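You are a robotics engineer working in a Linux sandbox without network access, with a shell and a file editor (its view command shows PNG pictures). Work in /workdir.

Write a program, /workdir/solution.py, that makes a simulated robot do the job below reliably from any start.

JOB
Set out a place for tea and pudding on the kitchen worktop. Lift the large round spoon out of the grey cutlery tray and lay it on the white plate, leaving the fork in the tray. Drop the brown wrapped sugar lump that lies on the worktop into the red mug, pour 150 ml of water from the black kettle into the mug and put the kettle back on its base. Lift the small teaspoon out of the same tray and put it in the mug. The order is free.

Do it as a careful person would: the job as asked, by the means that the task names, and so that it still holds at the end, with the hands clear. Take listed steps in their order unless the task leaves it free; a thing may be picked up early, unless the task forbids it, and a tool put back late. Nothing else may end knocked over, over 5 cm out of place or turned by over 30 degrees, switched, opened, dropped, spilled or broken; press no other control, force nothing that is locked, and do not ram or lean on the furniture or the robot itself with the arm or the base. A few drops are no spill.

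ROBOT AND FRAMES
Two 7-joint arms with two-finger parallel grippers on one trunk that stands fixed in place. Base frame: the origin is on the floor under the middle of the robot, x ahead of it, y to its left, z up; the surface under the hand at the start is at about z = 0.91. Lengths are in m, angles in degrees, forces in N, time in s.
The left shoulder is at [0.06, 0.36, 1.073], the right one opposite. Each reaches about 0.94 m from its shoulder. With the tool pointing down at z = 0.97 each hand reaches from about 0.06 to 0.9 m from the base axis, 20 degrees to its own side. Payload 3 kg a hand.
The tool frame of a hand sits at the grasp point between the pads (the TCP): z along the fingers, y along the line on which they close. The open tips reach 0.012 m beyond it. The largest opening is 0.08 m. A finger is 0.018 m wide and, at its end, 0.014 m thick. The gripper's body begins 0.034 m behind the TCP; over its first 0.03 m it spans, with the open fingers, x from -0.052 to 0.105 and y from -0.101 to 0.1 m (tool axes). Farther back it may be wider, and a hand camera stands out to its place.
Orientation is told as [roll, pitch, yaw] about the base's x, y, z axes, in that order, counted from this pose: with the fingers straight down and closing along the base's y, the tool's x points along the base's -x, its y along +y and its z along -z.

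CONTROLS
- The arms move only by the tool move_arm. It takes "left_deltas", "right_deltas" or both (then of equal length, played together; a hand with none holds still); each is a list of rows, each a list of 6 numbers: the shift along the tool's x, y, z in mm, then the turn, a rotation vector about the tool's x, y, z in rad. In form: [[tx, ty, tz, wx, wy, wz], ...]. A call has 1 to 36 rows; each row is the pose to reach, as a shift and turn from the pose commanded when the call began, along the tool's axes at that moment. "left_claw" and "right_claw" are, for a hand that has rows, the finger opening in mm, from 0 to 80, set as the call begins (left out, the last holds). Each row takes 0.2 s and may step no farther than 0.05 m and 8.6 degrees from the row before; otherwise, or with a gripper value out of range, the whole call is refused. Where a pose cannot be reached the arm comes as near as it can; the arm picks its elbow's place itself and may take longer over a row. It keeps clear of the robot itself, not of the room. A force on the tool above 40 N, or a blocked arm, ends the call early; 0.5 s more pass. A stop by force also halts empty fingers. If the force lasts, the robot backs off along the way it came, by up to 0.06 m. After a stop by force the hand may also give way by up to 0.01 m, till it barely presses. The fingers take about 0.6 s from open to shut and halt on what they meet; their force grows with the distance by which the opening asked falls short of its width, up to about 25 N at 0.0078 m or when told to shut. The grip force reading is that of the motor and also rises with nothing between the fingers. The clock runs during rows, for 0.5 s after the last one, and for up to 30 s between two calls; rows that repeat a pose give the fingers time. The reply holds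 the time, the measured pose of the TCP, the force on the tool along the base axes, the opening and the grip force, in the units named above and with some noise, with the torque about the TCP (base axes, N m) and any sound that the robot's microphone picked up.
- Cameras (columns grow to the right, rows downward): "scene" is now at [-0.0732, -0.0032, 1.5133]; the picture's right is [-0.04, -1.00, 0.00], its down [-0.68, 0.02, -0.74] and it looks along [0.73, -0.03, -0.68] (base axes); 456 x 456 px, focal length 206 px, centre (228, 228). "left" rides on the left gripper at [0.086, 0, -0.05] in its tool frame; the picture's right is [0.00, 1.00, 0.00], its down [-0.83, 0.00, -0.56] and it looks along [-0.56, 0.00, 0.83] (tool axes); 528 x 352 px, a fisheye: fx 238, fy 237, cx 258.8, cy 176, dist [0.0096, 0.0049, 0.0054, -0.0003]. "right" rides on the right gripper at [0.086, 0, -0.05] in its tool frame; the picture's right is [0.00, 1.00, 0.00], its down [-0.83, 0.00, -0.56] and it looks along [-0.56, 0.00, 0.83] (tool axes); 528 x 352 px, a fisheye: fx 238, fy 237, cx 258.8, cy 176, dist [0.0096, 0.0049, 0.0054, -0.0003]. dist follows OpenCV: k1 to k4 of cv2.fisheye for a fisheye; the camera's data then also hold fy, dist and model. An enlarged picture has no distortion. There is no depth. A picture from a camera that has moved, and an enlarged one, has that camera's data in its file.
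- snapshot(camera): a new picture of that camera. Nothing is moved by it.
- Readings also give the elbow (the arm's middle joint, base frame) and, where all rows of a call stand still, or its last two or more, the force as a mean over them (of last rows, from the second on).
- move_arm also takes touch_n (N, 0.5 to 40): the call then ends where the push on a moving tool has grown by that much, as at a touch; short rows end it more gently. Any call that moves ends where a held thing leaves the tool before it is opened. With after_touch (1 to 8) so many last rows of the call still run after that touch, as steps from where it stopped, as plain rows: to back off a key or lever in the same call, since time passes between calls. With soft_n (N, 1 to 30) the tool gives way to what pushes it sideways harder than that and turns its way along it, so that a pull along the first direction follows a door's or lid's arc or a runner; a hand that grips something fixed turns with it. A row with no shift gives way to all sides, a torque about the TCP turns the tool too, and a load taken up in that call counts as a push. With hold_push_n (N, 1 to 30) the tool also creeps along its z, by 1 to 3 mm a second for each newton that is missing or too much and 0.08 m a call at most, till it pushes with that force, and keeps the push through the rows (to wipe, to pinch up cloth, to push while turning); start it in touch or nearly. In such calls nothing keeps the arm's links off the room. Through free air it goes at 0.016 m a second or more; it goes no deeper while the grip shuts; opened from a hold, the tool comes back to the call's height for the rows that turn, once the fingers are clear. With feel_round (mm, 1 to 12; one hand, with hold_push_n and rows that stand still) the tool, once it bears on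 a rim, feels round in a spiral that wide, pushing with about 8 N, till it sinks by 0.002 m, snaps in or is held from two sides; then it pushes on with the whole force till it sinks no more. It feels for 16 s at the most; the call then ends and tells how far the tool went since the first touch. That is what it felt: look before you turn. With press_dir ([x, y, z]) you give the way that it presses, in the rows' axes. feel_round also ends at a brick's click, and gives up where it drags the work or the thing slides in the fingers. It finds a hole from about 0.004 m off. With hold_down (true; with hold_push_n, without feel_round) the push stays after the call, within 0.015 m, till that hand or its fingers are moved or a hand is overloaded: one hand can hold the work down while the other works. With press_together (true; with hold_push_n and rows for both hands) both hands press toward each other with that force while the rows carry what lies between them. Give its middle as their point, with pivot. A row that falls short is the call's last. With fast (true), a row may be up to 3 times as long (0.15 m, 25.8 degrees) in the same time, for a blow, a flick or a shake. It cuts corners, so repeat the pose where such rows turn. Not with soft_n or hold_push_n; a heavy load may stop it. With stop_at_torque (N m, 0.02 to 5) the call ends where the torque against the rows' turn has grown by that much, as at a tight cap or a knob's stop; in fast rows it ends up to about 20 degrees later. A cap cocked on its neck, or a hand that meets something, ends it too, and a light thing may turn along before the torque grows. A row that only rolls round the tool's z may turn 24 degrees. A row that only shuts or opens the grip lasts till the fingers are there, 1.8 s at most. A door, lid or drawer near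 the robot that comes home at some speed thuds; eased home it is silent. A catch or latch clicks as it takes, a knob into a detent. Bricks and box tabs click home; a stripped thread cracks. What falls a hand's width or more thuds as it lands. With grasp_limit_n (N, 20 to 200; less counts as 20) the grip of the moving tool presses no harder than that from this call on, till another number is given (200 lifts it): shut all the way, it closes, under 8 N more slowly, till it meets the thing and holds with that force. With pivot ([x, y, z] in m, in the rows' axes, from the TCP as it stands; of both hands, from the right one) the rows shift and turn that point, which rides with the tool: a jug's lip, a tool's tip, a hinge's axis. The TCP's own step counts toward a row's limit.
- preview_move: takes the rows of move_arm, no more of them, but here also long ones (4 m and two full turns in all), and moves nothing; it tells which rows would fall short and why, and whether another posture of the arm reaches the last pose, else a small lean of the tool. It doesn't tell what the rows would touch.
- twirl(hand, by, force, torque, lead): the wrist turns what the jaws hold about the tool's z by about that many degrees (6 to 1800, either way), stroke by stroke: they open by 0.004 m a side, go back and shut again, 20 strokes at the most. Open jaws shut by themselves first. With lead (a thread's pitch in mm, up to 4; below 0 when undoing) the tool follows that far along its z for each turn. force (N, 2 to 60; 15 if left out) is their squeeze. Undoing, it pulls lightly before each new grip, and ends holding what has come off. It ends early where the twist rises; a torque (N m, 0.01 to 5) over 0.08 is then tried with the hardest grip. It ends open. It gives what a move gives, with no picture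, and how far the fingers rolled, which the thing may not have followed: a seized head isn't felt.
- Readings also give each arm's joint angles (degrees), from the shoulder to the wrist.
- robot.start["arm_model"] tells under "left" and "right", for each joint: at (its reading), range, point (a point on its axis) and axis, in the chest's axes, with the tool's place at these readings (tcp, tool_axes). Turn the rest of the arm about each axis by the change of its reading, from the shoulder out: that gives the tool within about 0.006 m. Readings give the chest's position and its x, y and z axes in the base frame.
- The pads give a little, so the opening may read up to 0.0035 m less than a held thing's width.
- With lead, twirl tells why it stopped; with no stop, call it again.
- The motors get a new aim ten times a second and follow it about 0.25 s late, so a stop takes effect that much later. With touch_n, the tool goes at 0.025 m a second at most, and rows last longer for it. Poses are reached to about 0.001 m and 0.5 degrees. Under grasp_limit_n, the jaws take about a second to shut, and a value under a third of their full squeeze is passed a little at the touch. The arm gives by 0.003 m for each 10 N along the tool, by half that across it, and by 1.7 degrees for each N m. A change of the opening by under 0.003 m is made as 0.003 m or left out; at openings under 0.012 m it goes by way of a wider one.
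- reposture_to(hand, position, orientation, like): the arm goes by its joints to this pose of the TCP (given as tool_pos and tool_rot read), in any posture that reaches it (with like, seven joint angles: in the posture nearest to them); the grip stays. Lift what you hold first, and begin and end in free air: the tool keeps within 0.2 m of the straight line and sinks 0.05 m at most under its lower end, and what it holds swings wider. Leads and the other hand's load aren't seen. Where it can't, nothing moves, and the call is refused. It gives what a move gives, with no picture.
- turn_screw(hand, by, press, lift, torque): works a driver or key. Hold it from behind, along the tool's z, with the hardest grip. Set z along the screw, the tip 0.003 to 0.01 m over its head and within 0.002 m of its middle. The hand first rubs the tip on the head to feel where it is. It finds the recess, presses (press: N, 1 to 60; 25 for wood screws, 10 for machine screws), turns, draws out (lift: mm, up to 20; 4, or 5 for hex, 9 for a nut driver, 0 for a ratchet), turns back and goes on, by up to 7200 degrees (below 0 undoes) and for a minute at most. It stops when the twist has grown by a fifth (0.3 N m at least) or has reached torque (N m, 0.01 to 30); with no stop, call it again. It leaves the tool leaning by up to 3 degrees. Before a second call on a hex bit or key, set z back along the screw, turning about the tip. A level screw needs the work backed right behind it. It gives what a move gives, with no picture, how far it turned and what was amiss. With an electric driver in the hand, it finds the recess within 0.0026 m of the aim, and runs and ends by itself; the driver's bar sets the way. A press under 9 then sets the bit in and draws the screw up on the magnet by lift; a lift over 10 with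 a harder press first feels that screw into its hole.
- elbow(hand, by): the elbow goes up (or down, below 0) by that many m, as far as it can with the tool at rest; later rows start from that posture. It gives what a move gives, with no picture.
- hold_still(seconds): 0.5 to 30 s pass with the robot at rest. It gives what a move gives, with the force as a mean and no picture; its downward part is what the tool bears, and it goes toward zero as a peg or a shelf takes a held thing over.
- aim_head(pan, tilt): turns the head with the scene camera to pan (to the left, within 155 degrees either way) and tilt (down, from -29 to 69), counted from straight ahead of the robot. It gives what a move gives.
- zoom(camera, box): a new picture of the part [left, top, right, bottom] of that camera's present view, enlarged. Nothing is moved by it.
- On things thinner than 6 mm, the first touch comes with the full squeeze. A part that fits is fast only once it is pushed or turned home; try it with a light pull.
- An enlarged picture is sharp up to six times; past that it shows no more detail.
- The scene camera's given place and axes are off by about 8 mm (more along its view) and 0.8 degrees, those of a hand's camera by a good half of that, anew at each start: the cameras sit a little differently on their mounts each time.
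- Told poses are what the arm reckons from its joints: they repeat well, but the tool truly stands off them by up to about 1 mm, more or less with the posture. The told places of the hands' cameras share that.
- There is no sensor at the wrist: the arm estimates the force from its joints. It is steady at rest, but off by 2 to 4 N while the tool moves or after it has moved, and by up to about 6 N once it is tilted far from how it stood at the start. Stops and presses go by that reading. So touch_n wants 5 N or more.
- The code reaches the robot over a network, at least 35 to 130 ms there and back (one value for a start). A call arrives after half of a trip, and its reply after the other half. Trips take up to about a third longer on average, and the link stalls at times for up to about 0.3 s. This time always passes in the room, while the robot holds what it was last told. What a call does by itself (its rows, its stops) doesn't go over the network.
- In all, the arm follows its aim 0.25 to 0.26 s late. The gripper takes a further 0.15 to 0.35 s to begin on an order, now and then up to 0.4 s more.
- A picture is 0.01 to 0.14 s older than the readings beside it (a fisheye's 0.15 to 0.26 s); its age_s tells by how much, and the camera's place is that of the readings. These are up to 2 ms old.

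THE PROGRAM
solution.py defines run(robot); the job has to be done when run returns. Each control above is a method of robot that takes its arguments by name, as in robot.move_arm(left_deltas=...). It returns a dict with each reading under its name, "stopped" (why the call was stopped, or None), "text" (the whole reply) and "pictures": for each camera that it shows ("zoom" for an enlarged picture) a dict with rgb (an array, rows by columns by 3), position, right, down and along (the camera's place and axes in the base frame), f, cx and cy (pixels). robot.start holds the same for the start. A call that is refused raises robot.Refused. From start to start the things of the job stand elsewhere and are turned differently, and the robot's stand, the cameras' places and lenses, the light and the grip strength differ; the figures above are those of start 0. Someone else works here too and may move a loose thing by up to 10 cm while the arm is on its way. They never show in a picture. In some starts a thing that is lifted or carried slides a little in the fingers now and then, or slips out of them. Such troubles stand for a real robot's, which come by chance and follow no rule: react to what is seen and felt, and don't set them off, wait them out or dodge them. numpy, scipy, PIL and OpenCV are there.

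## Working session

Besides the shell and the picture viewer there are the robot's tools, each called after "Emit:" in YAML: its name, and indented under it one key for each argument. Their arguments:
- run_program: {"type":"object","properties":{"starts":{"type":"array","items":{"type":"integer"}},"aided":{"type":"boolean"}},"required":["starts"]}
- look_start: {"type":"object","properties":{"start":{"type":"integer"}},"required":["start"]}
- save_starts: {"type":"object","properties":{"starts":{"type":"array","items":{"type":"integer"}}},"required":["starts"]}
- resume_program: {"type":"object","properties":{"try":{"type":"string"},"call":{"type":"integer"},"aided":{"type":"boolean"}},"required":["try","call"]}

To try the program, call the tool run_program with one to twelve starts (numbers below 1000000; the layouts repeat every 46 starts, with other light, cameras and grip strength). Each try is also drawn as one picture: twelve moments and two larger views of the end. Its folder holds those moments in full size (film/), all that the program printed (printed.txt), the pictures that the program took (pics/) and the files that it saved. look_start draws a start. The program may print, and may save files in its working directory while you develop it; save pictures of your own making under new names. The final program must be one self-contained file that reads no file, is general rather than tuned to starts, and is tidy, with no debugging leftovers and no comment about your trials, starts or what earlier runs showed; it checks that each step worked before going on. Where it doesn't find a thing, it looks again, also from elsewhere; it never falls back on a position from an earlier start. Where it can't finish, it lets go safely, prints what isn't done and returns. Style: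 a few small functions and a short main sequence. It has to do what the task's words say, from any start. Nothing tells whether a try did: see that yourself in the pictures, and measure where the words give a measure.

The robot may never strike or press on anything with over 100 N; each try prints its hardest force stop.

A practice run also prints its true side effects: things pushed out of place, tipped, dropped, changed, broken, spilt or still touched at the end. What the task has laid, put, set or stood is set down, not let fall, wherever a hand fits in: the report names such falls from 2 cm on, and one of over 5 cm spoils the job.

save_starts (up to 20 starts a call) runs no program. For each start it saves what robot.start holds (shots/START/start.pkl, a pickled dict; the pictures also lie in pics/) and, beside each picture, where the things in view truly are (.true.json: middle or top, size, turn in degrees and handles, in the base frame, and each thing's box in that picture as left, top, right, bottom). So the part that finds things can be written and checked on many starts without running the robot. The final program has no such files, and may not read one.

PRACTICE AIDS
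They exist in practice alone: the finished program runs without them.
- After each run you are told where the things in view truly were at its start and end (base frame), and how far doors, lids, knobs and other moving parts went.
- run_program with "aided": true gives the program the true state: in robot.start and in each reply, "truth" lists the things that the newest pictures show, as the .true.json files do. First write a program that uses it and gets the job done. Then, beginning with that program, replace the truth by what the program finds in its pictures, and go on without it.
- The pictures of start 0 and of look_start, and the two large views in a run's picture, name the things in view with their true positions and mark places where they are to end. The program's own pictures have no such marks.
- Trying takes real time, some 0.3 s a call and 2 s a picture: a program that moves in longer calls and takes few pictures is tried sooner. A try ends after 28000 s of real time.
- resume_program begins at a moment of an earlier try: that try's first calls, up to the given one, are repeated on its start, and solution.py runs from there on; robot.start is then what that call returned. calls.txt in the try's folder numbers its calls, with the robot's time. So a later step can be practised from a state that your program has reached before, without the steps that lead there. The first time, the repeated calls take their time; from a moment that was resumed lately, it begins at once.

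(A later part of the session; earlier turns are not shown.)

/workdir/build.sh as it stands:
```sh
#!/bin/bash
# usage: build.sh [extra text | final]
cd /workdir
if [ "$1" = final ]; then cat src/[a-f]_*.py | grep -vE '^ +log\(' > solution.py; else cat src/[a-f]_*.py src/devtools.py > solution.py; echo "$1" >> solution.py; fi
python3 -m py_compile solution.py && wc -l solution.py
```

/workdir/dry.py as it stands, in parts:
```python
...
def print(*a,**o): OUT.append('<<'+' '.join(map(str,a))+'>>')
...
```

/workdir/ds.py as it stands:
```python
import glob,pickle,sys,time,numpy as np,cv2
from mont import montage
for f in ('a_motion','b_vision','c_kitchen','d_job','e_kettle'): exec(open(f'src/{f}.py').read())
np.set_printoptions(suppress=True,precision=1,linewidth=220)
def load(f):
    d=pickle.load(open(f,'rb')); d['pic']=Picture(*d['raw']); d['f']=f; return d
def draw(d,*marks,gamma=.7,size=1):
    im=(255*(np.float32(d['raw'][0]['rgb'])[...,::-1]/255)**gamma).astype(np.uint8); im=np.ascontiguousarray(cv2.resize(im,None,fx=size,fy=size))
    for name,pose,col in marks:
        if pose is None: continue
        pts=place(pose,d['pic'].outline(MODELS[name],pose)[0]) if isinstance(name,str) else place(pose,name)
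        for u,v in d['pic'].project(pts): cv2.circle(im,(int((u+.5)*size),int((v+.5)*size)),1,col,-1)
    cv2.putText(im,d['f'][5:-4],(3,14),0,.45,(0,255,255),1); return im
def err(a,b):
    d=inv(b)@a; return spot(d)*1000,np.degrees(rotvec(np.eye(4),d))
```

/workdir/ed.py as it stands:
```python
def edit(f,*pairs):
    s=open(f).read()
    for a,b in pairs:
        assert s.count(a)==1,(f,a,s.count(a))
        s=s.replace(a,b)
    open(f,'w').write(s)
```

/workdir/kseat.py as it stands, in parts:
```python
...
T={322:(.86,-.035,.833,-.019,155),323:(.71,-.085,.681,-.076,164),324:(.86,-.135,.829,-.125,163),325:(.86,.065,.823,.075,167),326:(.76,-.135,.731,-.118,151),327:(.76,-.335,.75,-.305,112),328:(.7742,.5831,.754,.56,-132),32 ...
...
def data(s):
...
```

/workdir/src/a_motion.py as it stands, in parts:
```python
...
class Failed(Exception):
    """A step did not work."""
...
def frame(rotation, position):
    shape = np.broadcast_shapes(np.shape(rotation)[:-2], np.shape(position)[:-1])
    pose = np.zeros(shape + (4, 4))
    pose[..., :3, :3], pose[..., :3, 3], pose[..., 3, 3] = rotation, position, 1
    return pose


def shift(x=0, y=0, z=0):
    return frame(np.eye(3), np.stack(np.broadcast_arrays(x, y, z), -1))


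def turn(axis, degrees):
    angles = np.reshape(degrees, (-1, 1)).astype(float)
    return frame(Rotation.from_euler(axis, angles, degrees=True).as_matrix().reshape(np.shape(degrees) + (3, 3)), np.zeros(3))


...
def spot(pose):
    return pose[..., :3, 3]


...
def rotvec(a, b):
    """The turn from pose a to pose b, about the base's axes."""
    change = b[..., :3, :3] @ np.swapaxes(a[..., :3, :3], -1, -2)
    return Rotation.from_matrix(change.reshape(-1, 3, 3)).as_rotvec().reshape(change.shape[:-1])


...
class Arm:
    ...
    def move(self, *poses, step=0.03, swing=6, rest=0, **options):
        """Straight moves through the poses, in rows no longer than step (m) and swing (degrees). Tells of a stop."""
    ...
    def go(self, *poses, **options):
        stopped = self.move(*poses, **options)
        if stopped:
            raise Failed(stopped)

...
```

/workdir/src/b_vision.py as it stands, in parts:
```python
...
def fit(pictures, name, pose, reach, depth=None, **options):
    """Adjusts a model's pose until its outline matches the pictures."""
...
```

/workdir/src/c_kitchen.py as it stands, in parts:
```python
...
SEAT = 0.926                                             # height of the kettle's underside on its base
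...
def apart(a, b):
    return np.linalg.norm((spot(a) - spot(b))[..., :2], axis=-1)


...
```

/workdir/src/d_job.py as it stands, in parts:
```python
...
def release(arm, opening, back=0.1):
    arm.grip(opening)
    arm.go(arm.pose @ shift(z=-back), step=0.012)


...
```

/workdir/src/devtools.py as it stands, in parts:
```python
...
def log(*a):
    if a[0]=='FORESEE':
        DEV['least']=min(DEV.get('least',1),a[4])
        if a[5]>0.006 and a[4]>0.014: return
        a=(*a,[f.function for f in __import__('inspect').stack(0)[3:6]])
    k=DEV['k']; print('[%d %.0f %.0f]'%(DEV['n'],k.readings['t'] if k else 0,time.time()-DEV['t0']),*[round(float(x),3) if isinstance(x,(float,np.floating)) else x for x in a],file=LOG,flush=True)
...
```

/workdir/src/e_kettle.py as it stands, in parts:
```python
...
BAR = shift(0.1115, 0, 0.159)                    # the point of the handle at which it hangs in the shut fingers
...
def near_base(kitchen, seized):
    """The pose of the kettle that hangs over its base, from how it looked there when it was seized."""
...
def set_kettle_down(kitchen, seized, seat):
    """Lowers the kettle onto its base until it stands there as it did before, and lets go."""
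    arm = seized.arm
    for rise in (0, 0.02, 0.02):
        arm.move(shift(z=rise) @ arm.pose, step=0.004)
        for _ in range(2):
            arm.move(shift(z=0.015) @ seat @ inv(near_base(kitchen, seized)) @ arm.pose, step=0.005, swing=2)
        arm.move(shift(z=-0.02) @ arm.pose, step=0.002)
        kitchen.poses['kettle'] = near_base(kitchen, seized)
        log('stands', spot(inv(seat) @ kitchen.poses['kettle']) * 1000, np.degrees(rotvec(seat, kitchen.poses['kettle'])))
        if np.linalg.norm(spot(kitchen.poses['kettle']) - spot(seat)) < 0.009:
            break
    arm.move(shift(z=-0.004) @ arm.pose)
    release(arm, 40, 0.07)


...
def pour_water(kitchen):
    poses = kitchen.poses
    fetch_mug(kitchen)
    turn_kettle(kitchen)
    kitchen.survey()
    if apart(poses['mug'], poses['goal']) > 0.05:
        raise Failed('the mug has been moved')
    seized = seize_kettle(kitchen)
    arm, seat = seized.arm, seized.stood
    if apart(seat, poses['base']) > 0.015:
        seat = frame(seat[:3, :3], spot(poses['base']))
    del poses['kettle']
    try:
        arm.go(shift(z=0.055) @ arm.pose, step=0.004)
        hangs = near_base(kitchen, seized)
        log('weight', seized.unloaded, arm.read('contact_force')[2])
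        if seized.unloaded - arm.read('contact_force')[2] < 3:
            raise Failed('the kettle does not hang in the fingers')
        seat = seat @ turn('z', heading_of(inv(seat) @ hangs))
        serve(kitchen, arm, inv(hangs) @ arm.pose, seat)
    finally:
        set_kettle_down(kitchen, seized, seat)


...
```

```bash
cd /workdir && export OMP_NUM_THREADS=1 OPENBLAS_NUM_THREADS=1 && cat > kseat2.py <<'E'
from kseat import *
ims=[]
for s in map(int,sys.argv[1:] or T):
    P,a,b,zs,fs=data(s); base=np.array([*T[s][:2],SEAT]); off=lambda p:1000*(spot(p)-base); tilt=lambda p:np.degrees(p[:2,2])
    t=np.radians(T[s][4]); end=np.array(T[s][2:4])-.0296*np.array([np.cos(t),np.sin(t)]); print(s,'true end',1000*(end-base[:2]))
    pose0=shift(*end,SEAT)@turn('z',T[s][4]); ps=[P(b-2),P(b-1)]
    post,sc=fit(ps,'kettle',pose0,(.008,.008,0,6)); pz,sz=fit(ps,'kettle',post,(.006,.006,.012,3)); fr,sf=fit(ps,'kettle',pz,(.004,.004,.004,2,4,4),about=shift(z=.17))
    print('  post',off(post),round(sc,2),'z',off(pz),round(sz,2),'free',off(fr),tilt(fr),round(sf,2))
    p=P(b-3); n=pose0
    for reach,depth in (((.004,.004,.006,6,5,5),.004),((.002,.002,.002,2,2,2),.002)): n,sc=fit([p],'kettle',n,reach,depth,about=BAR,first=2000)
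    print('  outline last',off(n),tilt(n),round(sc,2),flush=True)
E
time python3 kseat2.py
```

```text
322 true end [-0.2  3.5]
  post [0.3 5.9 0. ] 0.65 z [ 0.3  5.8 -0. ] 0.65 free [1. 7. 0.] [-0.4 -0.5] 0.65
  outline last [0.1 4.9 1. ] [-0.7 -0.1] 0.53
323 true end [-0.5  0.8]
  post [-2.1 -0.9  0. ] 0.69 z [-2.1 -1.  -0.2] 0.68 free [-3.1 -2.  -0.1] [0.5 0.4] 0.69
  outline last [-6.4  5.   0.1] [ 1.7 -1. ] 0.56
324 true end [-2.7  1.3]
  post [-6.4 -1.   0. ] 0.65 z [-6.4 -1.1 -0. ] 0.65 free [-8.4 -5.3 -0.5] [0.9 1.9] 0.66
  outline last [-10.4   0.2  -0.8] [ 2.6 -0.4] 0.55
325 true end [-8.2  3.3]
  post [-8.8  5.5  0. ] 0.56 z [-9.7  1.9  4.8] 0.6 free [-15.4   4.3   3.8] [ 2.5 -1.5] 0.63
  outline last [-8.3 -1.6  3.7] [1.4 0.6] 0.5
326 true end [-3.1  2.6]
  post [-4.9  3.4  0. ] 0.67 z [-4.8  3.4  0. ] 0.67 free [-2.7  3.  -0.4] [-1.   0.3] 0.67
  outline last [-4.5 -0.3  0.2] [0.6 0.5] 0.54
327 true end [1.1 2.6]
  post [0.4 5.6 0. ] 0.7 z [-0.3  5.   1.4] 0.71 free [1.8 5.9 1.9] [-0.9 -0.4] 0.71
  outline last [3.6 4.6 0.9] [ 0.6 -1.6] 0.5
328 true end [-0.4 -1.1]
  post [-1.9 -0.9  0. ] 0.64 z [-0.4 -2.   0.6] 0.64 free [0.5 0.2 1.7] [-0.5 -1. ] 0.65
  outline last [-2.1 -3.2  0.7] [ 0.7 -0.5] 0.57
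329 true end [6.  0.4]
  post [ 5.4 -2.1  0. ] 0.64 z [ 5.3 -1.8  1.5] 0.64 free [ 4.6 -6.1  1.5] [-0.   1.7] 0.65
  outline last [3.  1.3 1.1] [ 1.3 -0.7] 0.54
330 true end [-1.  -0.2]
  post [-2.5  2.4  0. ] 0.61 z [-2.6  2.2  0.6] 0.61 free [-3.6  2.2  0.5] [ 0.5 -0.1] 0.61
  outline last [-8.6  3.7 -1.2] [ 2.4 -0.7] 0.54
331 true end [-3.1 -3.4]
  post [-5.5 -0.8  0. ] 0.63 z [-5.6 -1.   0.5] 0.63 free [-4.3 -1.4  0.3] [-0.7  0.3] 0.64
  outline last [  2.3 -13.1   1.4] [-1.4  2.5] 0.54
332 true end [-0.7 -3.1]
  post [-3.  -1.7  0. ] 0.64 z [-3.1 -1.9  0.4] 0.64 free [-0.3 -1.9  1.4] [-1.4 -0.1] 0.65
  outline last [-7.9 -2.7  0.1] [ 1.7 -0.6] 0.58
333 true end [-1.9 -0.9]
  post [-4.8 -2.3  0. ] 0.63 z [-4.  -1.6  1.3] 0.63 free [-4.9 -1.8  1.8] [0.5 0.1] 0.64
  outline last [-11.2   1.8  -1.8] [ 3.2 -1.2] 0.52
real	0m21.143s
user	0m22.750s
sys	0m1.176s
```

```bash
cd /workdir && cp -r src mine/src_v3 && PYTHONPATH=. python3 - <<'E'
from ed import edit
edit('src/e_kettle.py',
('''    """Lowers the kettle onto its base until it stands there as it did before, and lets go."""
    arm = seized.arm
    for rise in (0, 0.02, 0.02):
''','''    """Lowers the kettle until it sits within the rim of its base, as low as before, and lets go.
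    Where it has come to stand on the rim, it leans toward the middle."""
    arm = seized.arm
    for rise in (0, 0.025, 0.025, 0.025):
'''),
('''        kitchen.poses['kettle'] = near_base(kitchen, seized)
        log('stands', spot(inv(seat) @ kitchen.poses['kettle']) * 1000, np.degrees(rotvec(seat, kitchen.poses['kettle'])))
        if np.linalg.norm(spot(kitchen.poses['kettle']) - spot(seat)) < 0.009:
            break
    arm.move(shift(z=-0.004) @ arm.pose)
    release(arm, 40, 0.07)
''','''        arm.move(near_base(kitchen, seized) @ shift(z=-0.002) @ seized.grasp, step=0.002, swing=2)
        stands = kitchen.poses['kettle'] = near_base(kitchen, seized)
        log('stands', (spot(stands) - spot(seat)) * 1000, np.degrees(stands[:2, 2]), np.degrees(rotvec(arm.pose @ inv(seized.grasp), stands)))
        if apart(stands, seat) < 0.009 and spot(stands)[2] < spot(seat)[2] + 0.0025:
            return release(arm, 40, 0.07)
        seat = shift(*0.08 * stands[:2, 2]) @ seat
    raise Failed('the kettle does not sit in its base')
'''),
('''    arm, seat = seized.arm, seized.stood
    if apart(seat, poses['base']) > 0.015:
        seat = frame(seat[:3, :3], spot(poses['base']))
''','''    arm, off = seized.arm, (spot(poses['base']) - spot(seized.stood))[:2]
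    seat = shift(*off * (0.5 if np.linalg.norm(off) < 0.015 else 1)) @ seized.stood
'''))
E
cat src/devtools.py; sed -n 76,82p src/d_job.py
```

```text
# ================================================================ DEV ONLY
import re, sys, time, pickle; sys.path.insert(0,'/workdir')
import dev, geo
np.set_printoptions(suppress=True,precision=1,linewidth=220)
DEV={'T':{},'k':None,'n':0,'t0':time.time()}
def log(*a):
    if a[0]=='FORESEE':
        DEV['least']=min(DEV.get('least',1),a[4])
        if a[5]>0.006 and a[4]>0.014: return
        a=(*a,[f.function for f in __import__('inspect').stack(0)[3:6]])
    k=DEV['k']; print('[%d %.0f %.0f]'%(DEV['n'],k.readings['t'] if k else 0,time.time()-DEV['t0']),*[round(float(x),3) if isinstance(x,(float,np.floating)) else x for x in a],file=LOG,flush=True)
LOG=open('log.txt','w'); STRAY=open('stray.txt','w'); CHEAT=False
_print=print
def print(*a,**o):
    if 'file' not in o: log('PRINT',*a)
    _print(*a,**o)
class Spy:
    def __init__(s,r): s.r=r; s.start=r.start; s.Refused=r.Refused; s.up(r.start)
    def up(s,r):
        if r.get('truth'):
            DEV['last']=r['truth']
            for t in r['truth']:
                old=DEV['T'].get(t['name'])
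                if 'centre' in t: DEV['T'][t['name']]=t
                if old and 'centre' in t and 'centre' in old and t['name'] in ('mug','side plate','spoon tray','kettle base','fork','spoon','teaspoon','wrapped sugar lump') and np.linalg.norm(np.subtract(old['centre'],t['centre']))>.004:
                    w=[(r.get(h+'_width',1),np.linalg.norm(np.subtract(r.get(h+'_tool_pos',[9]*3),t['centre']))) for h in ('left','right')]
                    if not any(a<.025 and b<.1 for a,b in w): log('MOVED',t['name'],old['centre'],t['centre'],old.get('yaw'),t.get('yaw'),'tool at',min(b for a,b in w))
            kk=dev.kettle_true(r['truth'])
            if kk is not None: DEV['kettle']=frame(kk[1],kk[0])
    def __getattr__(s,n):
        def f(**a):
            DEV['n']+=1
            if time.time()-DEV['t0']>3600: raise SystemExit('too slow')
            try: r=getattr(s.r,n)(**a)
            except s.r.Refused as e: log('REFUSED',n,e,a if n!='move_arm' else ''); raise
            s.up(r)
            if r.get('stopped') and 'touch_n' not in a: log('STOP',n,r['stopped'][:150])
            if n in ('reposture_to','move_arm') and hasattr(DEV['k'],'arms') and 'room' in DEV['k'].poses:
                h=a.get('hand') or ('left' if 'left_deltas' in a else 'right'); A=DEV['k'].arms[h=='right']; q=np.array(r[h+'_joint angles'])
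                if n=='reposture_to': want=np.array(a['like'])
                else:
                    want=A.q
                    for d in a[h+'_deltas']: want=A.solve(A.pose@frame(Rotation.from_rotvec(d[3:]).as_matrix(),np.array(d[:3])/1000),want,3)[0]
                gap=A.clearance(q,A.load,['kettle','mug'])[1]
                if n=='move_arm' and not r.get('stopped'): _print(DEV['n'],h,'%.1f %.4f'%(np.linalg.norm(want-A.q),np.linalg.norm(A.balls(q)-A.balls(want),axis=1).max()),*A.q,*want.round(1),*q,file=STRAY,flush=True)
                if np.linalg.norm(A.balls(q)-A.balls(want),axis=1).max()>.03 or gap<0.003 or (r.get('stopped') and 'touch_n' not in a): log('DEVIATES',n,h,'from',A.q,'want',want,'got',q,'gap',gap)
            for l in r.get('text','').split('\n'):
                if 'sound' in l.lower() or 'short' in l or (n in ('move_arm','reposture_to') and l.strip() and not re.match(r'(t:|left_|right_|chest|head pan|stops so far|(left|right) joints allow|stopped in row)',l)): log('TEXT',n,l[:200])
            return r
        return f
def true_pose(name):
    T=DEV['T']; name=name.split()[0]
    if name=='kettle' and T.get(name,{}).get('tilt',0)>1: return DEV.get('kettle')
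    t=T.get({'sugar':'wrapped sugar lump','plate':'side plate','tray':'spoon tray'}.get(name,name))
    if t is None: return None
    p=shift(*t['centre'][:2],t['foot_top_z'][0])@turn('z',t['yaw'])
    return p@shift(-.0195) if name=='mug' else p@shift(-.029) if name=='kettle' else p@turn('z',-90) if name=='tray' else p
def off(name,pose):
    g=true_pose(name)
    if g is None: return ''
    d=inv(g)@pose; return 'err %s rot %s'%(spot(d)*1000,np.degrees(rotvec(np.eye(4),d)))
def wrap_(owner,name,after):
    old=owner[name] if isinstance(owner,dict) else getattr(owner,name)
    def f(*a,**o):
        t=time.time(); r=old(*a,**o); after(r,time.time()-t,*a,**o); return r
    f.__name__=name
    if isinstance(owner,dict): owner[name]=f
    else: setattr(owner,name,f)
G=globals()
_init=Kitchen.__init__
RESUME=None
def init(k,robot):
    DEV['k']=k; k.readings={'t':0}
    if not RESUME: return _init(k,Spy(robot))
    import glob
    k.robot,k.readings,k.poses,k.volume,k.corrections=Spy(robot),dict(robot.start),{},0,{}
    for f in sorted(glob.glob('/workdir/runs/%s/d*.pkl'%RESUME[0])):
        d=pickle.load(open(f,'rb')); k.corrections[d['camera']]=d['raw'][1]
        if int(f.split('/d')[-1].split('_')[0])<=RESUME[1]: P=d['poses']
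    k.poses.update(P)
    l,r=k.arms=[Arm(k.robot,h,k.poses,k.readings) for h in ('left','right')]; l.other,r.other=r,l
Kitchen.__init__=init
_gr=Kitchen.get_ready
def get_ready(k):
    if RESUME: return True
    r=_gr(k); log('ready'); return r
Kitchen.get_ready=get_ready
_scan=scan
def scan(*a): r=_scan(*a); DEV['scan']=DEV.get('scan',[])+[round(float(r[1]),2)]; return r
_fit=fit
def fit(*a,**o): r=_fit(*a,**o); DEV['fit']=round(float(r[1]),2); return r
_P=Picture.__init__
def P_init(s,data,correction=np.eye(4)): _P(s,data,correction); s.raw=({a:b for a,b in data.items()},correction)
Picture.__init__=P_init
def dump(pic,what,**more):
    k=DEV['k']; T={n:true_pose(n) for n in ('mug','sugar','plate','tray','spoon','teaspoon','fork','kettle')}
    pickle.dump(dict(raw=pic.raw,what=what,true=T,seen=[t['name'] for t in DEV.get('last',[])],poses=dict(k.poses),tools={a.hand:a.pose for a in k.arms},**more),open('d%03d_%s.pkl'%(DEV['n'],what),'wb'))
wrap_(Kitchen,'photo',lambda r,t,k,c,*a:dump(r,sys._getframe(2).f_code.co_name,camera=c))
_sees=Kitchen.sees
def sees(k,p,n,*a,**o):
    r=_sees(k,p,n,*a,**o); log('sees',n,r,DEV.pop('scan',None),off(n,k.poses[n]) if r else '')
    if CHEAT and true_pose(n) is not None: k.poses[n]=true_pose(n); return True
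    return r
Kitchen.sees=sees
wrap_(Kitchen,'survey',lambda r,t,k:log('survey',DEV.pop('scan',None),*[n+' '+(off(n,k.poses[n])[4:].split(' rot')[0] if n in k.poses else 'NONE') for n in ('plate','tray','sugar','mug','kettle')]))
def cheat(r,t,k):
    for n in ('plate','tray','sugar','mug','kettle'):
        if CHEAT and true_pose(n) is not None: k.poses[n]=true_pose(n)
wrap_(Kitchen,'survey',cheat)
wrap_(Arm,'plan',lambda r,t,*a,**o:DEV.setdefault('merits',[]).append(round(float(r[0]),2)))
def _ch(r,t,k,task,*a,**o):
    m=DEV.pop('merits')
    if max(m)<1.2 or 'view' not in task: log('choose',task,r[2].hand,m,r[0].round(2).tolist(),'%.0fs'%t)
wrap_(Kitchen,'choose',_ch)
wrap_(Arm,'grip',lambda r,t,a,o:o or log('grip',a.hand,r))
wrap_(Arm,'touch',lambda r,t,a,p:log('touch',r,'short by',(spot(a.pose)-spot(p))*1000,'z',spot(a.pose)[2]))
wrap_(G,'find_kettle',lambda r,t,k:log('kettle',DEV['fit'],off('kettle',k.poses['kettle']),'z',spot(k.poses['kettle'])[2],'base',DEV['T'].get('kettle base',{}).get('centre'),'true',spot(DEV.get('kettle',np.eye(4)))*1000))
def _ih(r,t,arm,p,g,*a):
    k=DEV.get('kettle'); s=''
    if k is not None: s='true tilt %s'%np.degrees([np.arctan2(k[2,0],k[2,2]),np.arcsin(k[2,1])])
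    if k is not None and true_pose('mug') is not None: s+=' lip %s'%((place(k,[LIP])[0]-spot(true_pose('mug')))*1000)
    b=DEV['T'].get('kettle base',{}).get('centre')
    if k is not None and b and np.linalg.norm(spot(k)-b)<.1: s+=' on base %s'%((spot(k)-b)*1000)
    log('in hand',DEV['fit'],'tcp',spot(r)*1000,'dir',np.degrees([np.arctan2(r[1,2],-r[0,2]),np.arcsin(r[2,2]),np.arcsin(r[2,1])]),off('kettle',arm.pose@inv(r)),s)
wrap_(G,'in_hand',_ih)
_stays=Kitchen.stays
def stays(k,p,n):
    DEV.pop('scan',None); r=_stays(k,p,n); sc=DEV.pop('scan',[DEV['fit'],-1]); log('stays',n,r,max(sc[:len(sc)//2]),max(sc[len(sc)//2:])); return r
Kitchen.stays=stays
wrap_(G,'attempt',lambda r,t,k,s,c:log('=== DONE' if r else '=== FAILED',s.__name__,'real %.0fs'%t))
def _nb(r,t,k,z):
    T=DEV.get('kettle'); s=''
    if T is not None:
        s='true tilt %s'%np.degrees([np.arctan2(T[2,0],T[2,2]),np.arcsin(T[2,1])]); b=DEV['T'].get('kettle base',{}).get('centre')
        if b: s+=' on base %s'%((spot(T)-b)*1000)
    log('near base',off('kettle',r),s,'force',z.arm.read('contact_force'))
wrap_(G,'near_base',_nb)
wrap_(G,'seize_kettle',lambda r,t,k:log('seized',DEV['fit'],off('kettle',r.stood)))

def release(arm, opening, back=0.1):
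    arm.grip(opening)
    arm.go(arm.pose @ shift(z=-back), step=0.012)


# ---------------------------------------------------------------- sugar and spoons
```

```bash
cd /workdir && PYTHONPATH=. python3 - <<'E'
from ed import edit
edit('src/e_kettle.py',
('''        if apart(stands, seat) < 0.009 and spot(stands)[2] < spot(seat)[2] + 0.0025:
            return release(arm, 40, 0.07)
        seat = shift(*0.08 * stands[:2, 2]) @ seat
    raise Failed('the kettle does not sit in its base')
''','''        sits = apart(stands, seat) < 0.009 and spot(stands)[2] < spot(seat)[2] + 0.0025
        if sits:
            break
        seat = shift(*0.08 * stands[:2, 2]) @ seat
    release(arm, 40, 0.07)
    if not sits:
        raise Failed('the kettle does not sit in its base')
'''))
E
./build.sh '
# test: no pour; the kettle is lifted and put back four times, each with a false first aim
BIAS=[]
_nb2=near_base
def near_base(k,z):
    r=_nb2(k,z)
    return shift(*-BIAS.pop())@r if BIAS else r
ANG=[int(time.time())%360]
def serve(k,arm,grasp,seat):
    k.volume=150; ANG[0]+=97; b=0.013*np.array([np.cos(np.radians(ANG[0])),np.sin(np.radians(ANG[0]))]); BIAS[:]=[b,b]; log("BIAS",b*1000)
def run(robot):
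    k=Kitchen(robot); k.get_ready()
    for i in range(4):
        log("ok",attempt(k,pour_water,water_poured),DEV["T"]["kettle"]["centre"])
        if i==0: G["fetch_mug"]=G["turn_kettle"]=lambda k:None
'
```

```text
1504 solution.py
```

Emit:
run_program:
  starts: [325,323]
  aided: true

```text
start 325: the program ran to its end; ended at 579 s after 323 calls; force stops 0; side effects: mug was pushed out of place; picture: runs/060_start325/film.png
truly, at the start (base frame, m): spoon middle [0.6, 0.325, 0.917], turned 0.0 degrees; side plate middle [0.632, 0.149, 0.921], turned 86.0 degrees; wrapped sugar lump middle [0.604, -0.182, 0.916], turned -59.0 degrees; mug middle [0.697, -0.254, 0.956], turned -117.0 degrees; kettle middle [0.866, 0.036, 1.03], turned -78.0 degrees; teaspoon middle [0.6, 0.415, 0.917], turned 0.0 degrees; spoon tray middle [0.6, 0.38, 0.925], turned 90.0 degrees; fork middle [0.6, 0.465, 0.917], turned 0.0 degrees; kettle lid middle [0.861, 0.061, 1.136], turned to -0.0 degrees (shut 0.0, open 82.0)
truly, at the end (base frame, m): spoon middle [0.6, 0.325, 0.917], turned 0.0 degrees; side plate middle [0.632, 0.149, 0.921], turned 86.0 degrees; wrapped sugar lump middle [0.604, -0.182, 0.916], turned -59.0 degrees; mug middle [0.536, -0.026, 0.956], turned -113.0 degrees; kettle middle [0.83, 0.071, 1.03], turned 160.0 degrees; teaspoon middle [0.6, 0.415, 0.917], turned 0.0 degrees; kettle lid middle [0.854, 0.062, 1.136], turned to -0.0 degrees (shut 0.0, open 82.0); kettle base middle [0.859, 0.065, 0.921], turned -79.0 degrees; kettle switch middle [0.84, 0.166, 0.948], turned to 0.0 degrees (shut 0.0, open 14.0); cutlery drawer middle [0.648, -0.04, 0.797], slid to 0.0 (shut 0.0, open 0.42)
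truly, parts that move: kettle lid turns from 0 (shut) to 82 (open) degrees: -0 at the start, -0 to -0 on the way, -0 at the end; drinks cupboard door turns from 0 (shut) to 105 (open) degrees: 0 at the start, 0 to 0 on the way, 0 at the end; plate cupboard door turns from 0 (shut) to 95 (open) degrees: 0 at the start, 0 to 0 on the way, 0 at the end; kettle switch turns from 0 (shut) to 14 (open) degrees: 0 at the start, 0 to 0 on the way, 0 at the end; cutlery drawer slides from 0 (shut) to 420 (open) mm: 0 at the start, 0 to 0 on the way, 0 at the end; portion drawer slides from 0 (shut) to 420 (open) mm: 0 at the start, 0 to 0 on the way, 0 at the end; dishwasher start key slides from 0 (shut) to 3 (open) mm: -0 at the start, -0 to -0 on the way, -0 at the end; dishwasher rinse key slides from 0 (shut) to 3 (open) mm: -0 at the start, -0 to -0 on the way, -0 at the end

start 323: the program ran to its end; ended at 529 s after 328 calls; force stops 0; side effects: mug was pushed out of place; picture: runs/060_start323/film.png
truly, at the start (base frame, m): spoon middle [0.45, 0.175, 0.917], turned 0.0 degrees; side plate middle [0.41, -0.01, 0.921], turned 0.0 degrees; wrapped sugar lump middle [0.534, -0.387, 0.916], turned 120.0 degrees; mug middle [0.516, -0.194, 0.956], turned 64.0 degrees; kettle middle [0.716, -0.114, 1.03], turned -78.0 degrees; teaspoon middle [0.45, 0.265, 0.917], turned 0.0 degrees; kettle lid middle [0.711, -0.089, 1.136], turned to -0.0 degrees (shut 0.0, open 82.0); spoon tray middle [0.45, 0.23, 0.925], turned 90.0 degrees; fork middle [0.45, 0.315, 0.917], turned 0.0 degrees; kettle switch middle [0.63, -0.157, 0.948], turned to 0.0 degrees (shut 0.0, open 14.0)
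truly, at the end (base frame, m): spoon middle [0.45, 0.175, 0.917], turned 0.0 degrees; side plate middle [0.41, -0.01, 0.921], turned 0.0 degrees; wrapped sugar lump middle [0.534, -0.387, 0.916], turned 120.0 degrees; mug middle [0.379, -0.196, 0.956], turned 66.0 degrees; kettle middle [0.675, -0.087, 1.03], turned -175.0 degrees; teaspoon middle [0.45, 0.265, 0.917], turned 0.0 degrees; kettle lid middle [0.7, -0.085, 1.136], turned to -0.0 degrees (shut 0.0, open 82.0); kettle switch middle [0.642, 0.003, 0.948], turned to 0.0 degrees (shut 0.0, open 14.0); kettle base middle [0.704, -0.082, 0.921], turned -81.0 degrees; cutlery drawer middle [0.498, -0.19, 0.797], slid to 0.0 (shut 0.0, open 0.42); tap lever middle [0.673, 0.576, 1.064], turned to -0.0 degrees (shut 0.0, open 28.0)
truly, parts that move: kettle lid turns from 0 (shut) to 82 (open) degrees: -0 at the start, -0 to -0 on the way, -0 at the end; kettle switch turns from 0 (shut) to 14 (open) degrees: 0 at the start, 0 to 0 on the way, 0 at the end; tap lever turns from 0 (shut) to 28 (open) degrees: -0 at the start, -0 to -0 on the way, -0 at the end; cutlery drawer slides from 0 (shut) to 420 (open) mm: 0 at the start, 0 to 0 on the way, 0 at the end; portion drawer slides from 0 (shut) to 420 (open) mm: 0 at the start, 0 to 0 on the way, 0 at the end
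the mug has been moved
```

```bash
cd /workdir; for d in $(ls -d runs/06*); do echo == $d; grep -E "BIAS|near base|stands|seized|\] ok|PRINT|STOP|\] kettle|TEXT" $d/log.txt | cut -c1-190; done
```

```text
== runs/060_start323
[15 14 15] survey [0.9, 0.74, 0.6, 0.85] plate [ 1.5 -2.4  0. ] tray [  0.1 -10.1   0. ] sugar [7.8 0.3 0. ] mug [-0.6 -1.6  0. ] kettle [8.4 7.1 0. ]
[28 34 31] PRINT the mug has been moved
[36 45 39] survey [0.9, 0.74, 0.58, 0.85] plate [ 1.5 -2.4  0. ] tray [  0.1 -10.1   0. ] sugar [7.8 0.3 0. ] mug [ 1.2 -2.3  0. ] kettle [8.4 7.1 0. ]
[69 94 76] kettle 0.68 err [-2.2 -0.7  0. ] rot [ 0.   0.  -0.4] z 0.926 base [0.71, -0.085, 0.921] true [710.2 -85.3 925.9]
[85 145 128] kettle 0.64 err [-0.4 -3.1  0. ] rot [0. 0. 1.] z 0.926 base [0.71, -0.085, 0.921] true [709.3 -87.7 926. ]
[105 184 160] kettle 0.64 err [-0.3 -1.5  0. ] rot [0.  0.  0.8] z 0.926 base [0.71, -0.085, 0.921] true [708.1 -85.  926. ]
[113 199 171] survey [0.9, 0.74, 0.57, 0.83] plate [ 1.5 -2.4  0. ] tray [  0.1 -10.1   0. ] sugar [7.8 0.3 0. ] mug [ 2.4 -1.1  0. ] kettle [-0.3 -1.5  0. ]
[123 218 194] seized 0.56 err [-0.3 -2.1  0.7] rot [0. 0. 0.]
[126 223 202] near base err [ 0.4 -2.4  1. ] rot [-0.1  0.3  0.1] true tilt [ 8.4 -1.6] on base [-24.7  16.   42.6] force [-2.4 -1.  -8.6]
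[126 223 202] BIAS [-12.6   3.4]
[129 226 208] near base err [-0.4 -2.   1. ] rot [0.  0.3 0.3] true tilt [ 8.6 -1.5] on base [-25.1  15.8  42.8] force [-2.2 -0.9 -8.9]
[132 231 214] near base err [ 0.7 -1.4  1.8] rot [ 0.  -0.4  0.2] true tilt [ 0.6 -0.1] on base [-14.2   3.8  17.7] force [-1.6  0.1 -8.8]
[136 236 220] near base err [-0.4 -1.3  1. ] rot [0.2 0.3 0.1] true tilt [-2.3 -0.4] on base [-4.1  3.   7. ] force [ 1.6 -0.2  0.3]
[139 240 225] near base err [-0.  -1.7  0.4] rot [-0.   0.2 -0.3] true tilt [-3.  -0.2] on base [-3.5  2.8  8.6] force [ 2.8 -0.8  2.3]
[139 240 225] stands [-2.5  2.5  3.3] [-3.2 -0.1] [ 0.3 -2.5 -0.6]
[142 244 230] near base err [ 1.6 -1.1  2.3] rot [ 0.1 -1.3 -0.1] true tilt [1.6 0.1] on base [-14.2   1.5  11.6] force [-1.1 -0.1 -8.8]
[145 247 235] near base err [-1.8 -1.6  3.6] rot [0.  1.  0.2] true tilt [-1.1 -0. ] on base [ 1.6 -0.1 23.8] force [-1.4 -0.6 -9.4]
[149 253 244] near base err [-2.  -1.2  2.4] rot [ 0.   0.6 -0.3] true tilt [-0.7  0.1] on base [ 0.3 -1.5  5.5] force [-3.8 -2.2  5.4]
[152 256 250] near base err [-2.2 -1.7  2.7] rot [-0.   0.9 -0.4] true tilt [-0.8  0.2] on base [-0.2 -1.8  4.7] force [-6.3 -1.8 23. ]
[152 256 250] stands [ 1.6 -0.3  1. ] [-0.9  0. ] [-0.1  0.6 -0.3]
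[163 274 273] kettle 0.64 err [-1.1  0.1  0. ] rot [ 0.   0.  -0.7] z 0.926 base [0.706, -0.084, 0.921] true [704.2 -84.8 925.9]
[163 274 273] ok True [0.675, -0.083, 1.03]
[169 286 284] survey [0.9, 0.75, 0.56, 0.83] plate [ 1.5 -2.4  0. ] tray [  0.1 -10.1   0. ] sugar [7.8 0.3 0. ] mug [ 2.4 -1.1  0. ] kettle [-1.1  0.1  0. ]
[172 288 287] survey [0.9, 0.74, 0.57, 0.83] plate [ 1.5 -2.4  0. ] tray [  0.1 -10.1   0. ] sugar [7.8 0.3 0. ] mug [ 2.4 -1.1  0. ] kettle [-1.1  0.1  0. ]
[181 306 305] seized 0.55 err [-0.3 -1.5  2.1] rot [ 0.  0. -0.]
[184 311 313] near base err [-2.6 -0.8  1.5] rot [ 0.1  1.2 -0.2] true tilt [ 3.  -1.5] on base [-8.1  9.9 57.2] force [-0.6 -0.9 -9. ]
[184 311 313] BIAS [ -1.8 -12.9]
[187 314 319] near base err [-1.9 -1.   1.4] rot [ 0.1  1.1 -0.2] true tilt [ 3.  -1.5] on base [-8.1  9.9 57.2] force [-0.7 -0.9 -9. ]
[190 319 327] near base err [-0.6 -1.5  3. ] rot [ 0.  -0.  -0.5] true tilt [ 1.2 -0.1] on base [ -2.5 -12.7  21.4] force [-1.   0.2 -7.9]
[194 324 337] near base err [-3.2 -1.   3.1] rot [-0.1  1.5 -0.2] true tilt [-0.4  0. ] on base [ 1.3 -7.1  6.4] force [-2.3  3.4  0.5]
[197 327 341] near base err [-2.6 -2.2  1.5] rot [-0.1  1.  -0. ] true tilt [0.1 0. ] on base [-0.9 -4.7  3.9] force [-1.7  2.8  3.7]
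[197 327 341] stands [-0.2 -4.3 -0.6] [-1.  -0.1] [0.8 0.9 3.1]
[212 354 365] kettle 0.62 err [-1.7 -1.6  0. ] rot [ 0.   0.  -0.3] z 0.926 base [0.706, -0.085, 0.921] true [705.1 -89.  925.9]
[212 354 365] ok True [0.676, -0.09, 1.03]
[220 370 379] survey [0.9, 0.74, 0.57, 0.83] plate [ 1.5 -2.4  0. ] tray [  0.1 -10.1   0. ] sugar [7.8 0.3 0. ] mug [ 2.4 -1.1  0. ] kettle [-1.7 -1.6  0. ]
[223 372 382] survey [0.9, 0.74, 0.57, 0.83] plate [ 1.5 -2.4  0. ] tray [  0.1 -10.1   0. ] sugar [7.8 0.3 0. ] mug [ 2.4 -1.1  0. ] kettle [-1.7 -1.6  0. ]
[232 390 401] seized 0.56 err [-1.  -1.1  0.7] rot [ 0.   0.  -0.2]
[235 395 407] near base err [-1.7 -0.6  0.9] rot [ 0.   0.6 -0.8] true tilt [ 3.1 -1. ] on base [-6.8  5.1 55.7] force [-0.8 -0.5 -8.8]
[235 395 407] BIAS [13.  -0.2]
[238 399 412] near base err [-1.9 -0.5  0.9] rot [ 0.   0.7 -0.8] true tilt [ 3.1 -1. ] on base [-6.8  5.1 55.7] force [-0.8 -0.7 -8.6]
[241 403 418] near base err [-1.4 -0.5  2.1] rot [-0.2  0.1 -0.9] true tilt [ 0.4 -0.3] on base [14.7 -0.8 21.1] force [-1.3 -1.5 -8.7]
[245 408 424] near base err [-0.3 -1.2  0.8] rot [-0.1  0.  -0.5] true tilt [-3.4  0.7] on base [23.5 -1.5  8.4] force [-3.4 -0.3  1. ]
[248 412 428] near base err [-1.9 -1.2  1. ] rot [-0.1  0.5 -0.3] true tilt [-3.4  0.6] on base [23.7 -1.3  9.2] force [-1.5 -0.8  3.8]
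[248 412 428] stands [22.6  0.1  4.7] [-3.9  0.1] [ 0.1 -2.1  0.2]
[251 416 432] near base err [-3.8 -1.8  0.9] rot [-0.4  0.9 -0.6] true tilt [-2.6  0.4] on base [21.9 -0.4 20.3] force [-1.  -1.5 -9.1]
[254 419 437] near base err [-2.7 -0.3  2.1] rot [ 0.1  0.3 -0.8] true tilt [0.6 0.2] on base [-6.1 -1.6 19.8] force [-0.9 -0.4 -9.3]
[258 425 443] near base err [-3.9 -0.   1. ] rot [ 0.1  0.7 -0.7] true tilt [0.1 0. ] on base [-3.8 -1.3  4.9] force [-2.2 -1.   6.2]
[261 428 448] near base err [-5.6  0.   4.3] rot [ 0.3  1.7 -1.2] true tilt [-1.   0.2] on base [-3.1 -0.8  5. ] force [-9.1 -4.4 26.6]
[261 428 448] stands [2.9 0.1 1.6] [-1.7  0.1] [ 0.  -1.6  0.2]
[271 444 468] kettle 0.65 err [-0.8 -0.6  0. ] rot [ 0.   0.  -1.4] z 0.926 base [0.706, -0.085, 0.921] true [702.1 -82.9 926. ]
[271 444 468] ok True [0.673, -0.084, 1.03]
[277 456 478] survey [0.9, 0.74, 0.57, 0.83] plate [ 1.5 -2.4  0. ] tray [  0.1 -10.1   0. ] sugar [7.8 0.3 0. ] mug [ 2.4 -1.1  0. ] kettle [-0.8 -0.6  0. ]
[280 458 481] survey [0.9, 0.75, 0.57, 0.83] plate [ 1.5 -2.4  0. ] tray [  0.1 -10.1   0. ] sugar [7.8 0.3 0. ] mug [ 2.4 -1.1  0. ] kettle [-0.8 -0.6  0. ]
[289 477 499] seized 0.56 err [-0.5 -0.8  1.4] rot [ 0.   0.  -0.6]
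[292 481 506] near base err [-1.9 -1.1  1. ] rot [ 0.2  1.  -0.3] true tilt [ 3.  -1.6] on base [-11.4  11.5  56.4] force [-0.6 -0.3 -9. ]
[292 481 506] BIAS [-1.4 12.9]
[295 485 512] near base err [-1.9 -1.1  1.2] rot [ 0.1  1.  -0.3] true tilt [ 3.  -1.6] on base [-11.4  11.5  56.4] force [-0.6 -0.6 -8.9]
[298 490 519] near base err [ 0.9 -1.1  2.4] rot [ 0.2 -0.5 -0.4] true tilt [1.  0.3] on base [-3.6 12.8 20.5] force [-1.4 -0.3 -8.5]
[302 495 529] near base err [-4.6 -1.6  4.3] rot [-0.3  2.2 -0.9] true tilt [-1.4 -0.5] on base [ 5.8 10.8  8.2] force [-4.5 -5.   2.8]
[305 498 534] near base err [-3.6 -3.2  4.8] rot [-0.9  1.8 -0.1] true tilt [-1.3 -0.7] on base [4.6 7.1 6.8] force [-4.1 -1.9  3.9]
[305 498 534] stands [3.4 9.5 1.4] [-1.8 -0.9] [ 0.6  0.5 -2.7]
[308 502 540] near base err [-2.  -1.5  1. ] rot [-0.1  0.9 -0.1] true tilt [ 1.7 -0.5] on base [-2.3  7.1 20.3] force [-2.1 -0.4 -9.4]
[311 506 545] near base err [-0.7 -1.1  2.6] rot [ 0.1 -0.1 -0.1] true tilt [1.1 0.3] on base [-2.6 -3.2 19.5] force [-1.  -0.3 -9.2]
[315 511 552] near base err [-3.  -2.1  0.8] rot [-0.1  0.9 -0.1] true tilt [0.2 0.1] on base [-0.7 -3.4  4.9] force [-2.5 -0.7  3.3]
[318 514 558] near base err [-1.7 -0.7  0.9] rot [-0.1  0.8 -0.6] true tilt [-0.  0.] on base [ 0.2 -3.3  5. ] force [-1.5  0.8 12.5]
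[318 514 558] stands [ 2.  -0.1 -0.5] [-0.8 -0.1] [ 0.4  0.7 -0.9]
[328 529 579] kettle 0.66 err [-0.5  0.3  0. ] rot [ 0.   0.  -0.8] z 0.926 base [0.704, -0.082, 0.921] true [703.7 -85.  926. ]
[328 529 579] ok True [0.675, -0.087, 1.03]
== runs/060_start325
[18 22 17] survey [0.89, 0.65, 0.61, 0.83] plate [-1.   3.7 -0. ] tray [ 8.6 -1.7 -0. ] sugar [ 8.1 -0.5 -0. ] mug [-0.6  0.2 -0. ] kettle [ 2.6 22.   0. ]
[53 85 61] kettle 0.65 err [-1.7  0.7  0. ] rot [ 0.   0.  -0.9] z 0.926 base [0.86, 0.065, 0.921] true [860.2  64.7 925.9]
[82 156 115] kettle 0.63 err [-1.5  1.   0. ] rot [0.  0.  1.1] z 0.926 base [0.86, 0.065, 0.921] true [860.   63.6 926. ]
[102 203 151] kettle 0.65 err [-0.8 -0.8  0. ] rot [0.  0.  0.2] z 0.926 base [0.86, 0.065, 0.921] true [860.1  65.2 926. ]
[108 216 161] survey [0.89, 0.64, 0.64, 0.87] plate [-1.   3.7 -0. ] tray [ 8.6 -1.7 -0. ] sugar [ 8.1 -0.5 -0. ] mug [-0.   2.1  0. ] kettle [-0.8 -0.8  0. ]
[120 241 183] seized 0.56 err [-2.6  1.1  0.5] rot [ 0.   0.  -0.5]
[123 247 190] near base err [-0.4  2.7  2.6] rot [ 0.9 -1.  -0.4] true tilt [0.7 0.9] on base [-2.9 -0.6 52.7] force [ -0.7  -0.3 -12.7]
[123 247 190] BIAS [-12.6   3.1]
[126 250 195] near base err [-0.   2.7  2.7] rot [ 0.9 -1.  -0.5] true tilt [0.7 0.9] on base [-2.9 -0.6 52.7] force [ -0.7  -0.3 -12.8]
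[129 254 201] near base err [-1.   0.6  0.7] rot [ 0.1 -0.4 -0.4] true tilt [0.4 0.1] on base [-12.7   5.1  18.9] force [  0.3  -0.3 -11.6]
[133 260 207] near base err [-2.1  0.1  0.4] rot [-0.1 -0.3 -0.5] true tilt [-2.4  0.1] on base [-4.4  1.2  8.2] force [ 2.1 -1.6 -4.5]
[136 264 212] near base err [-0.7  0.5  0.4] rot [-0.1 -0.3 -0.8] true tilt [-2.2  0.1] on base [-3.9  0.5  7.3] force [ 2.1 -0.9 -1.1]
[136 264 212] stands [-5.1 -1.2  2.2] [-1.9  0.4] [-0.1 -1.2 -0.7]
[146 280 229] kettle 0.64 err [-1.7 -1.4  0. ] rot [0.  0.  0.8] z 0.926 base [0.86, 0.065, 0.921] true [856.4  66.9 926. ]
[146 280 229] ok True [0.827, 0.071, 1.03]
[155 299 243] survey [0.89, 0.63, 0.6, 0.87] plate [-1.   3.7 -0. ] tray [ 8.6 -1.7 -0. ] sugar [ 8.1 -0.5 -0. ] mug [-0.   2.1  0. ] kettle [-1.7 -1.4  0. ]
[158 301 246] survey [0.89, 0.65, 0.63, 0.87] plate [-1.   3.7 -0. ] tray [ 8.6 -1.7 -0. ] sugar [ 8.1 -0.5 -0. ] mug [-0.   2.1  0. ] kettle [-1.7 -1.4  0. ]
[170 328 271] seized 0.55 err [-3.   0.8  1.5] rot [ 0.  0. -1.]
[173 334 279] near base err [-3.4  1.7  1.2] rot [ 0.4  0.7 -1.1] true tilt [3.3 1.4] on base [-13.9  -7.3  56.5] force [ -1.4  -0.4 -12.1]
[173 334 279] BIAS [ -1.6 -12.9]
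[176 336 284] near base err [-3.2  1.6  1.2] rot [ 0.3  0.6 -1.1] true tilt [3.3 1.4] on base [-13.9  -7.3  56.5] force [ -1.3  -0.4 -12.1]
[179 341 291] near base err [-2.5  1.9  2.4] rot [ 0.3 -0.2 -1.3] true tilt [0.8 0.1] on base [ -4.9 -10.   19.9] force [ -1.4   0.2 -11.5]
[183 347 299] near base err [-5.9  0.9  4.3] rot [-0.1  1.4 -0.7] true tilt [-1.1 -0.2] on base [ 1.  -6.7  6. ] force [-1.2  2.6 -1.6]
[186 350 305] near base err [-5.6  1.3  1.3] rot [ 0.1  0.8 -0.9] true tilt [-0.  0.] on base [ 0.3 -4.3  5. ] force [0.1 0.9 1.9]
[186 350 305] stands [ 3.5 -7.4 -0.2] [-0.8  0.3] [-0.5  0.8  3. ]
[197 367 325] kettle 0.63 err [-1.4 -1.3  0. ] rot [0.  0.  0.5] z 0.926 base [0.859, 0.065, 0.921] true [858.9  60.5 926. ]
[197 367 325] ok True [0.83, 0.065, 1.03]
[204 381 337] survey [0.89, 0.64, 0.59, 0.86] plate [-1.   3.7 -0. ] tray [ 8.6 -1.7 -0. ] sugar [ 8.1 -0.5 -0. ] mug [-0.   2.1  0. ] kettle [-1.4 -1.3  0. ]
[207 384 341] survey [0.89, 0.63, 0.61, 0.87] plate [-1.   3.7 -0. ] tray [ 8.6 -1.7 -0. ] sugar [ 8.1 -0.5 -0. ] mug [-0.   2.1  0. ] kettle [-1.4 -1.3  0. ]
[219 410 365] seized 0.56 err [-2.4  0.7  1.7] rot [ 0.   0.  -0.2]
[222 416 373] near base err [-4.3  2.2  1. ] rot [ 0.5  0.7 -0.5] true tilt [3.7 2. ] on base [-10.8 -16.3  56.9] force [ -1.5   0.  -12.8]
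[222 416 373] BIAS [13. -0.]
[225 419 377] near base err [-3.3  2.8  0.9] rot [ 0.6  0.4 -0.6] true tilt [3.7 2. ] on base [-10.8 -16.2  56.7] force [ -1.5   0.  -12.8]
[228 424 383] near base err [-4.1  1.9  1.8] rot [ 0.3  0.3 -0.1] true tilt [ 0.5 -0.1] on base [12.4  0.  21.9] force [ -1.7  -0.4 -11.6]
[232 430 392] near base err [-5.1  0.2  1.3] rot [-0.3  1.  -0.3] true tilt [-0.2 -0.6] on base [10.   1.1  7.4] force [-7.7 -0.2 -1.7]
[235 434 397] near base err [-5.6 -0.8  2.5] rot [-0.8  1.1  0.2] true tilt [-0.2 -0.9] on base [9.4 1.4 6.4] force [-10.2   2.1   0.9]
[235 434 397] stands [12.   2.   1.8] [-1.3 -0.5] [-0.1  0.4 -1.2]
[238 438 402] near base err [-4.7  1.9  1. ] rot [ 0.5  0.9 -0.3] true tilt [4.2 1.3] on base [ -0.9 -10.2  16.9] force [ -1.7  -1.1 -13.3]
[241 442 408] near base err [-3.3  2.3  2.4] rot [ 0.6 -0.2 -0.1] true tilt [1.3 0. ] on base [-5.8 -1.8 20.3] force [ -0.6  -0.1 -12.8]
[245 448 416] near base err [-4.4  1.1  1.1] rot [ 0.3  0.5 -0.1] true tilt [-0. -0.] on base [-3.2 -0.8  5. ] force [-3.3  2.4 -3.3]
[248 451 421] near base err [-4.5  0.5  0.9] rot [0.  0.8 0.2] true tilt [-0.   0.1] on base [-2.6 -1.4  5.1] force [-2.4  2.3  1. ]
[248 451 421] stands [ 1.6  0.4 -0.8] [-0.8  0.2] [-0.4  0.5 -0.1]
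[258 469 438] kettle 0.62 err [-0.8  1.9  0. ] rot [ 0.   0.  -1.4] z 0.926 base [0.86, 0.065, 0.921] true [857.   62.8 926. ]
[258 469 438] ok True [0.829, 0.07, 1.03]
[266 488 451] survey [0.89, 0.64, 0.61, 0.87] plate [-1.   3.7 -0. ] tray [ 8.6 -1.7 -0. ] sugar [ 8.1 -0.5 -0. ] mug [-0.   2.1  0. ] kettle [-0.8  1.9  0. ]
[269 490 454] survey [0.89, 0.64, 0.61, 0.86] plate [-1.   3.7 -0. ] tray [ 8.6 -1.7 -0. ] sugar [ 8.1 -0.5 -0. ] mug [-0.   2.1  0. ] kettle [-0.8  1.9  0. ]
[278 510 472] seized 0.56 err [-0.3  0.2  1.4] rot [0.  0.  0.6]
[281 515 478] near base err [-1.7  0.1  0.8] rot [-0.1  1.   0.7] true tilt [3.6 2.8] on base [-15.8 -14.3  56.2] force [ -2.3  -3.2 -11.9]
[281 515 478] BIAS [-1.6 12.9]
[284 518 483] near base err [-2.4  0.2  0.9] rot [-0.1  1.2  0.5] true tilt [3.7 2.8] on base [-15.9 -14.1  56. ] force [ -2.3  -3.2 -11.9]
[287 523 490] near base err [-0.2 -0.   2. ] rot [-0.1 -0.2  0.5] true tilt [1.2 0. ] on base [-4.1 13.1 21.1] force [ -2.   -2.8 -10.4]
[291 529 497] near base err [-1.6 -1.7  1.8] rot [-0.9  0.7  0.5] true tilt [ 0.2 -0.7] on base [-3.1 12.7  9.9] force [-9.3 -3.4  8. ]
[294 533 503] near base err [-2.   0.5  0.7] rot [0.1 1.  0.2] true tilt [ 0.8 -2.3] on base [-4.4 12.6  8.1] force [-6.5 -5.3  9.8]
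[294 533 503] stands [-1.9 12.2  3.4] [-1. -2.] [ 1.6  0.9 -2.1]
[297 537 510] near base err [-0.3  1.   0.6] rot [0.  0.6 0.1] true tilt [5.7 2.8] on base [-24.7  -2.4  14.1] force [ -2.2  -2.3 -11.9]
[300 541 517] near base err [-0.6  0.8  1.9] rot [ 0.1  0.  -0. ] true tilt [0.8 0.1] on base [-2.5 -3.5 20.4] force [ -4.8  -2.  -11.1]
[304 548 528] near base err [-1.3 -0.   0.8] rot [-0.   0.8  0.4] true tilt [-0.  0.] on base [-0.9 -4.5  5. ] force [-4.8 -4.8 -1.4]
[307 552 535] near base err [-1.2 -0.9  0.9] rot [-0.2  0.8  0.4] true tilt [-0.1  0.1] on base [-1.2 -4.9  5.1] force [-1.9 -1.5  4.6]
[307 552 535] stands [ 0.8 -0.9 -0.5] [-0.9  0.1] [ 0.1 -0.  -1.4]
[323 579 561] kettle 0.66 err [-1.4  1.5  0. ] rot [ 0.   0.  -0.1] z 0.926 base [0.859, 0.065, 0.921] true [857.7  59.6 926.3]
[323 579 561] ok True [0.83, 0.071, 1.03]
```

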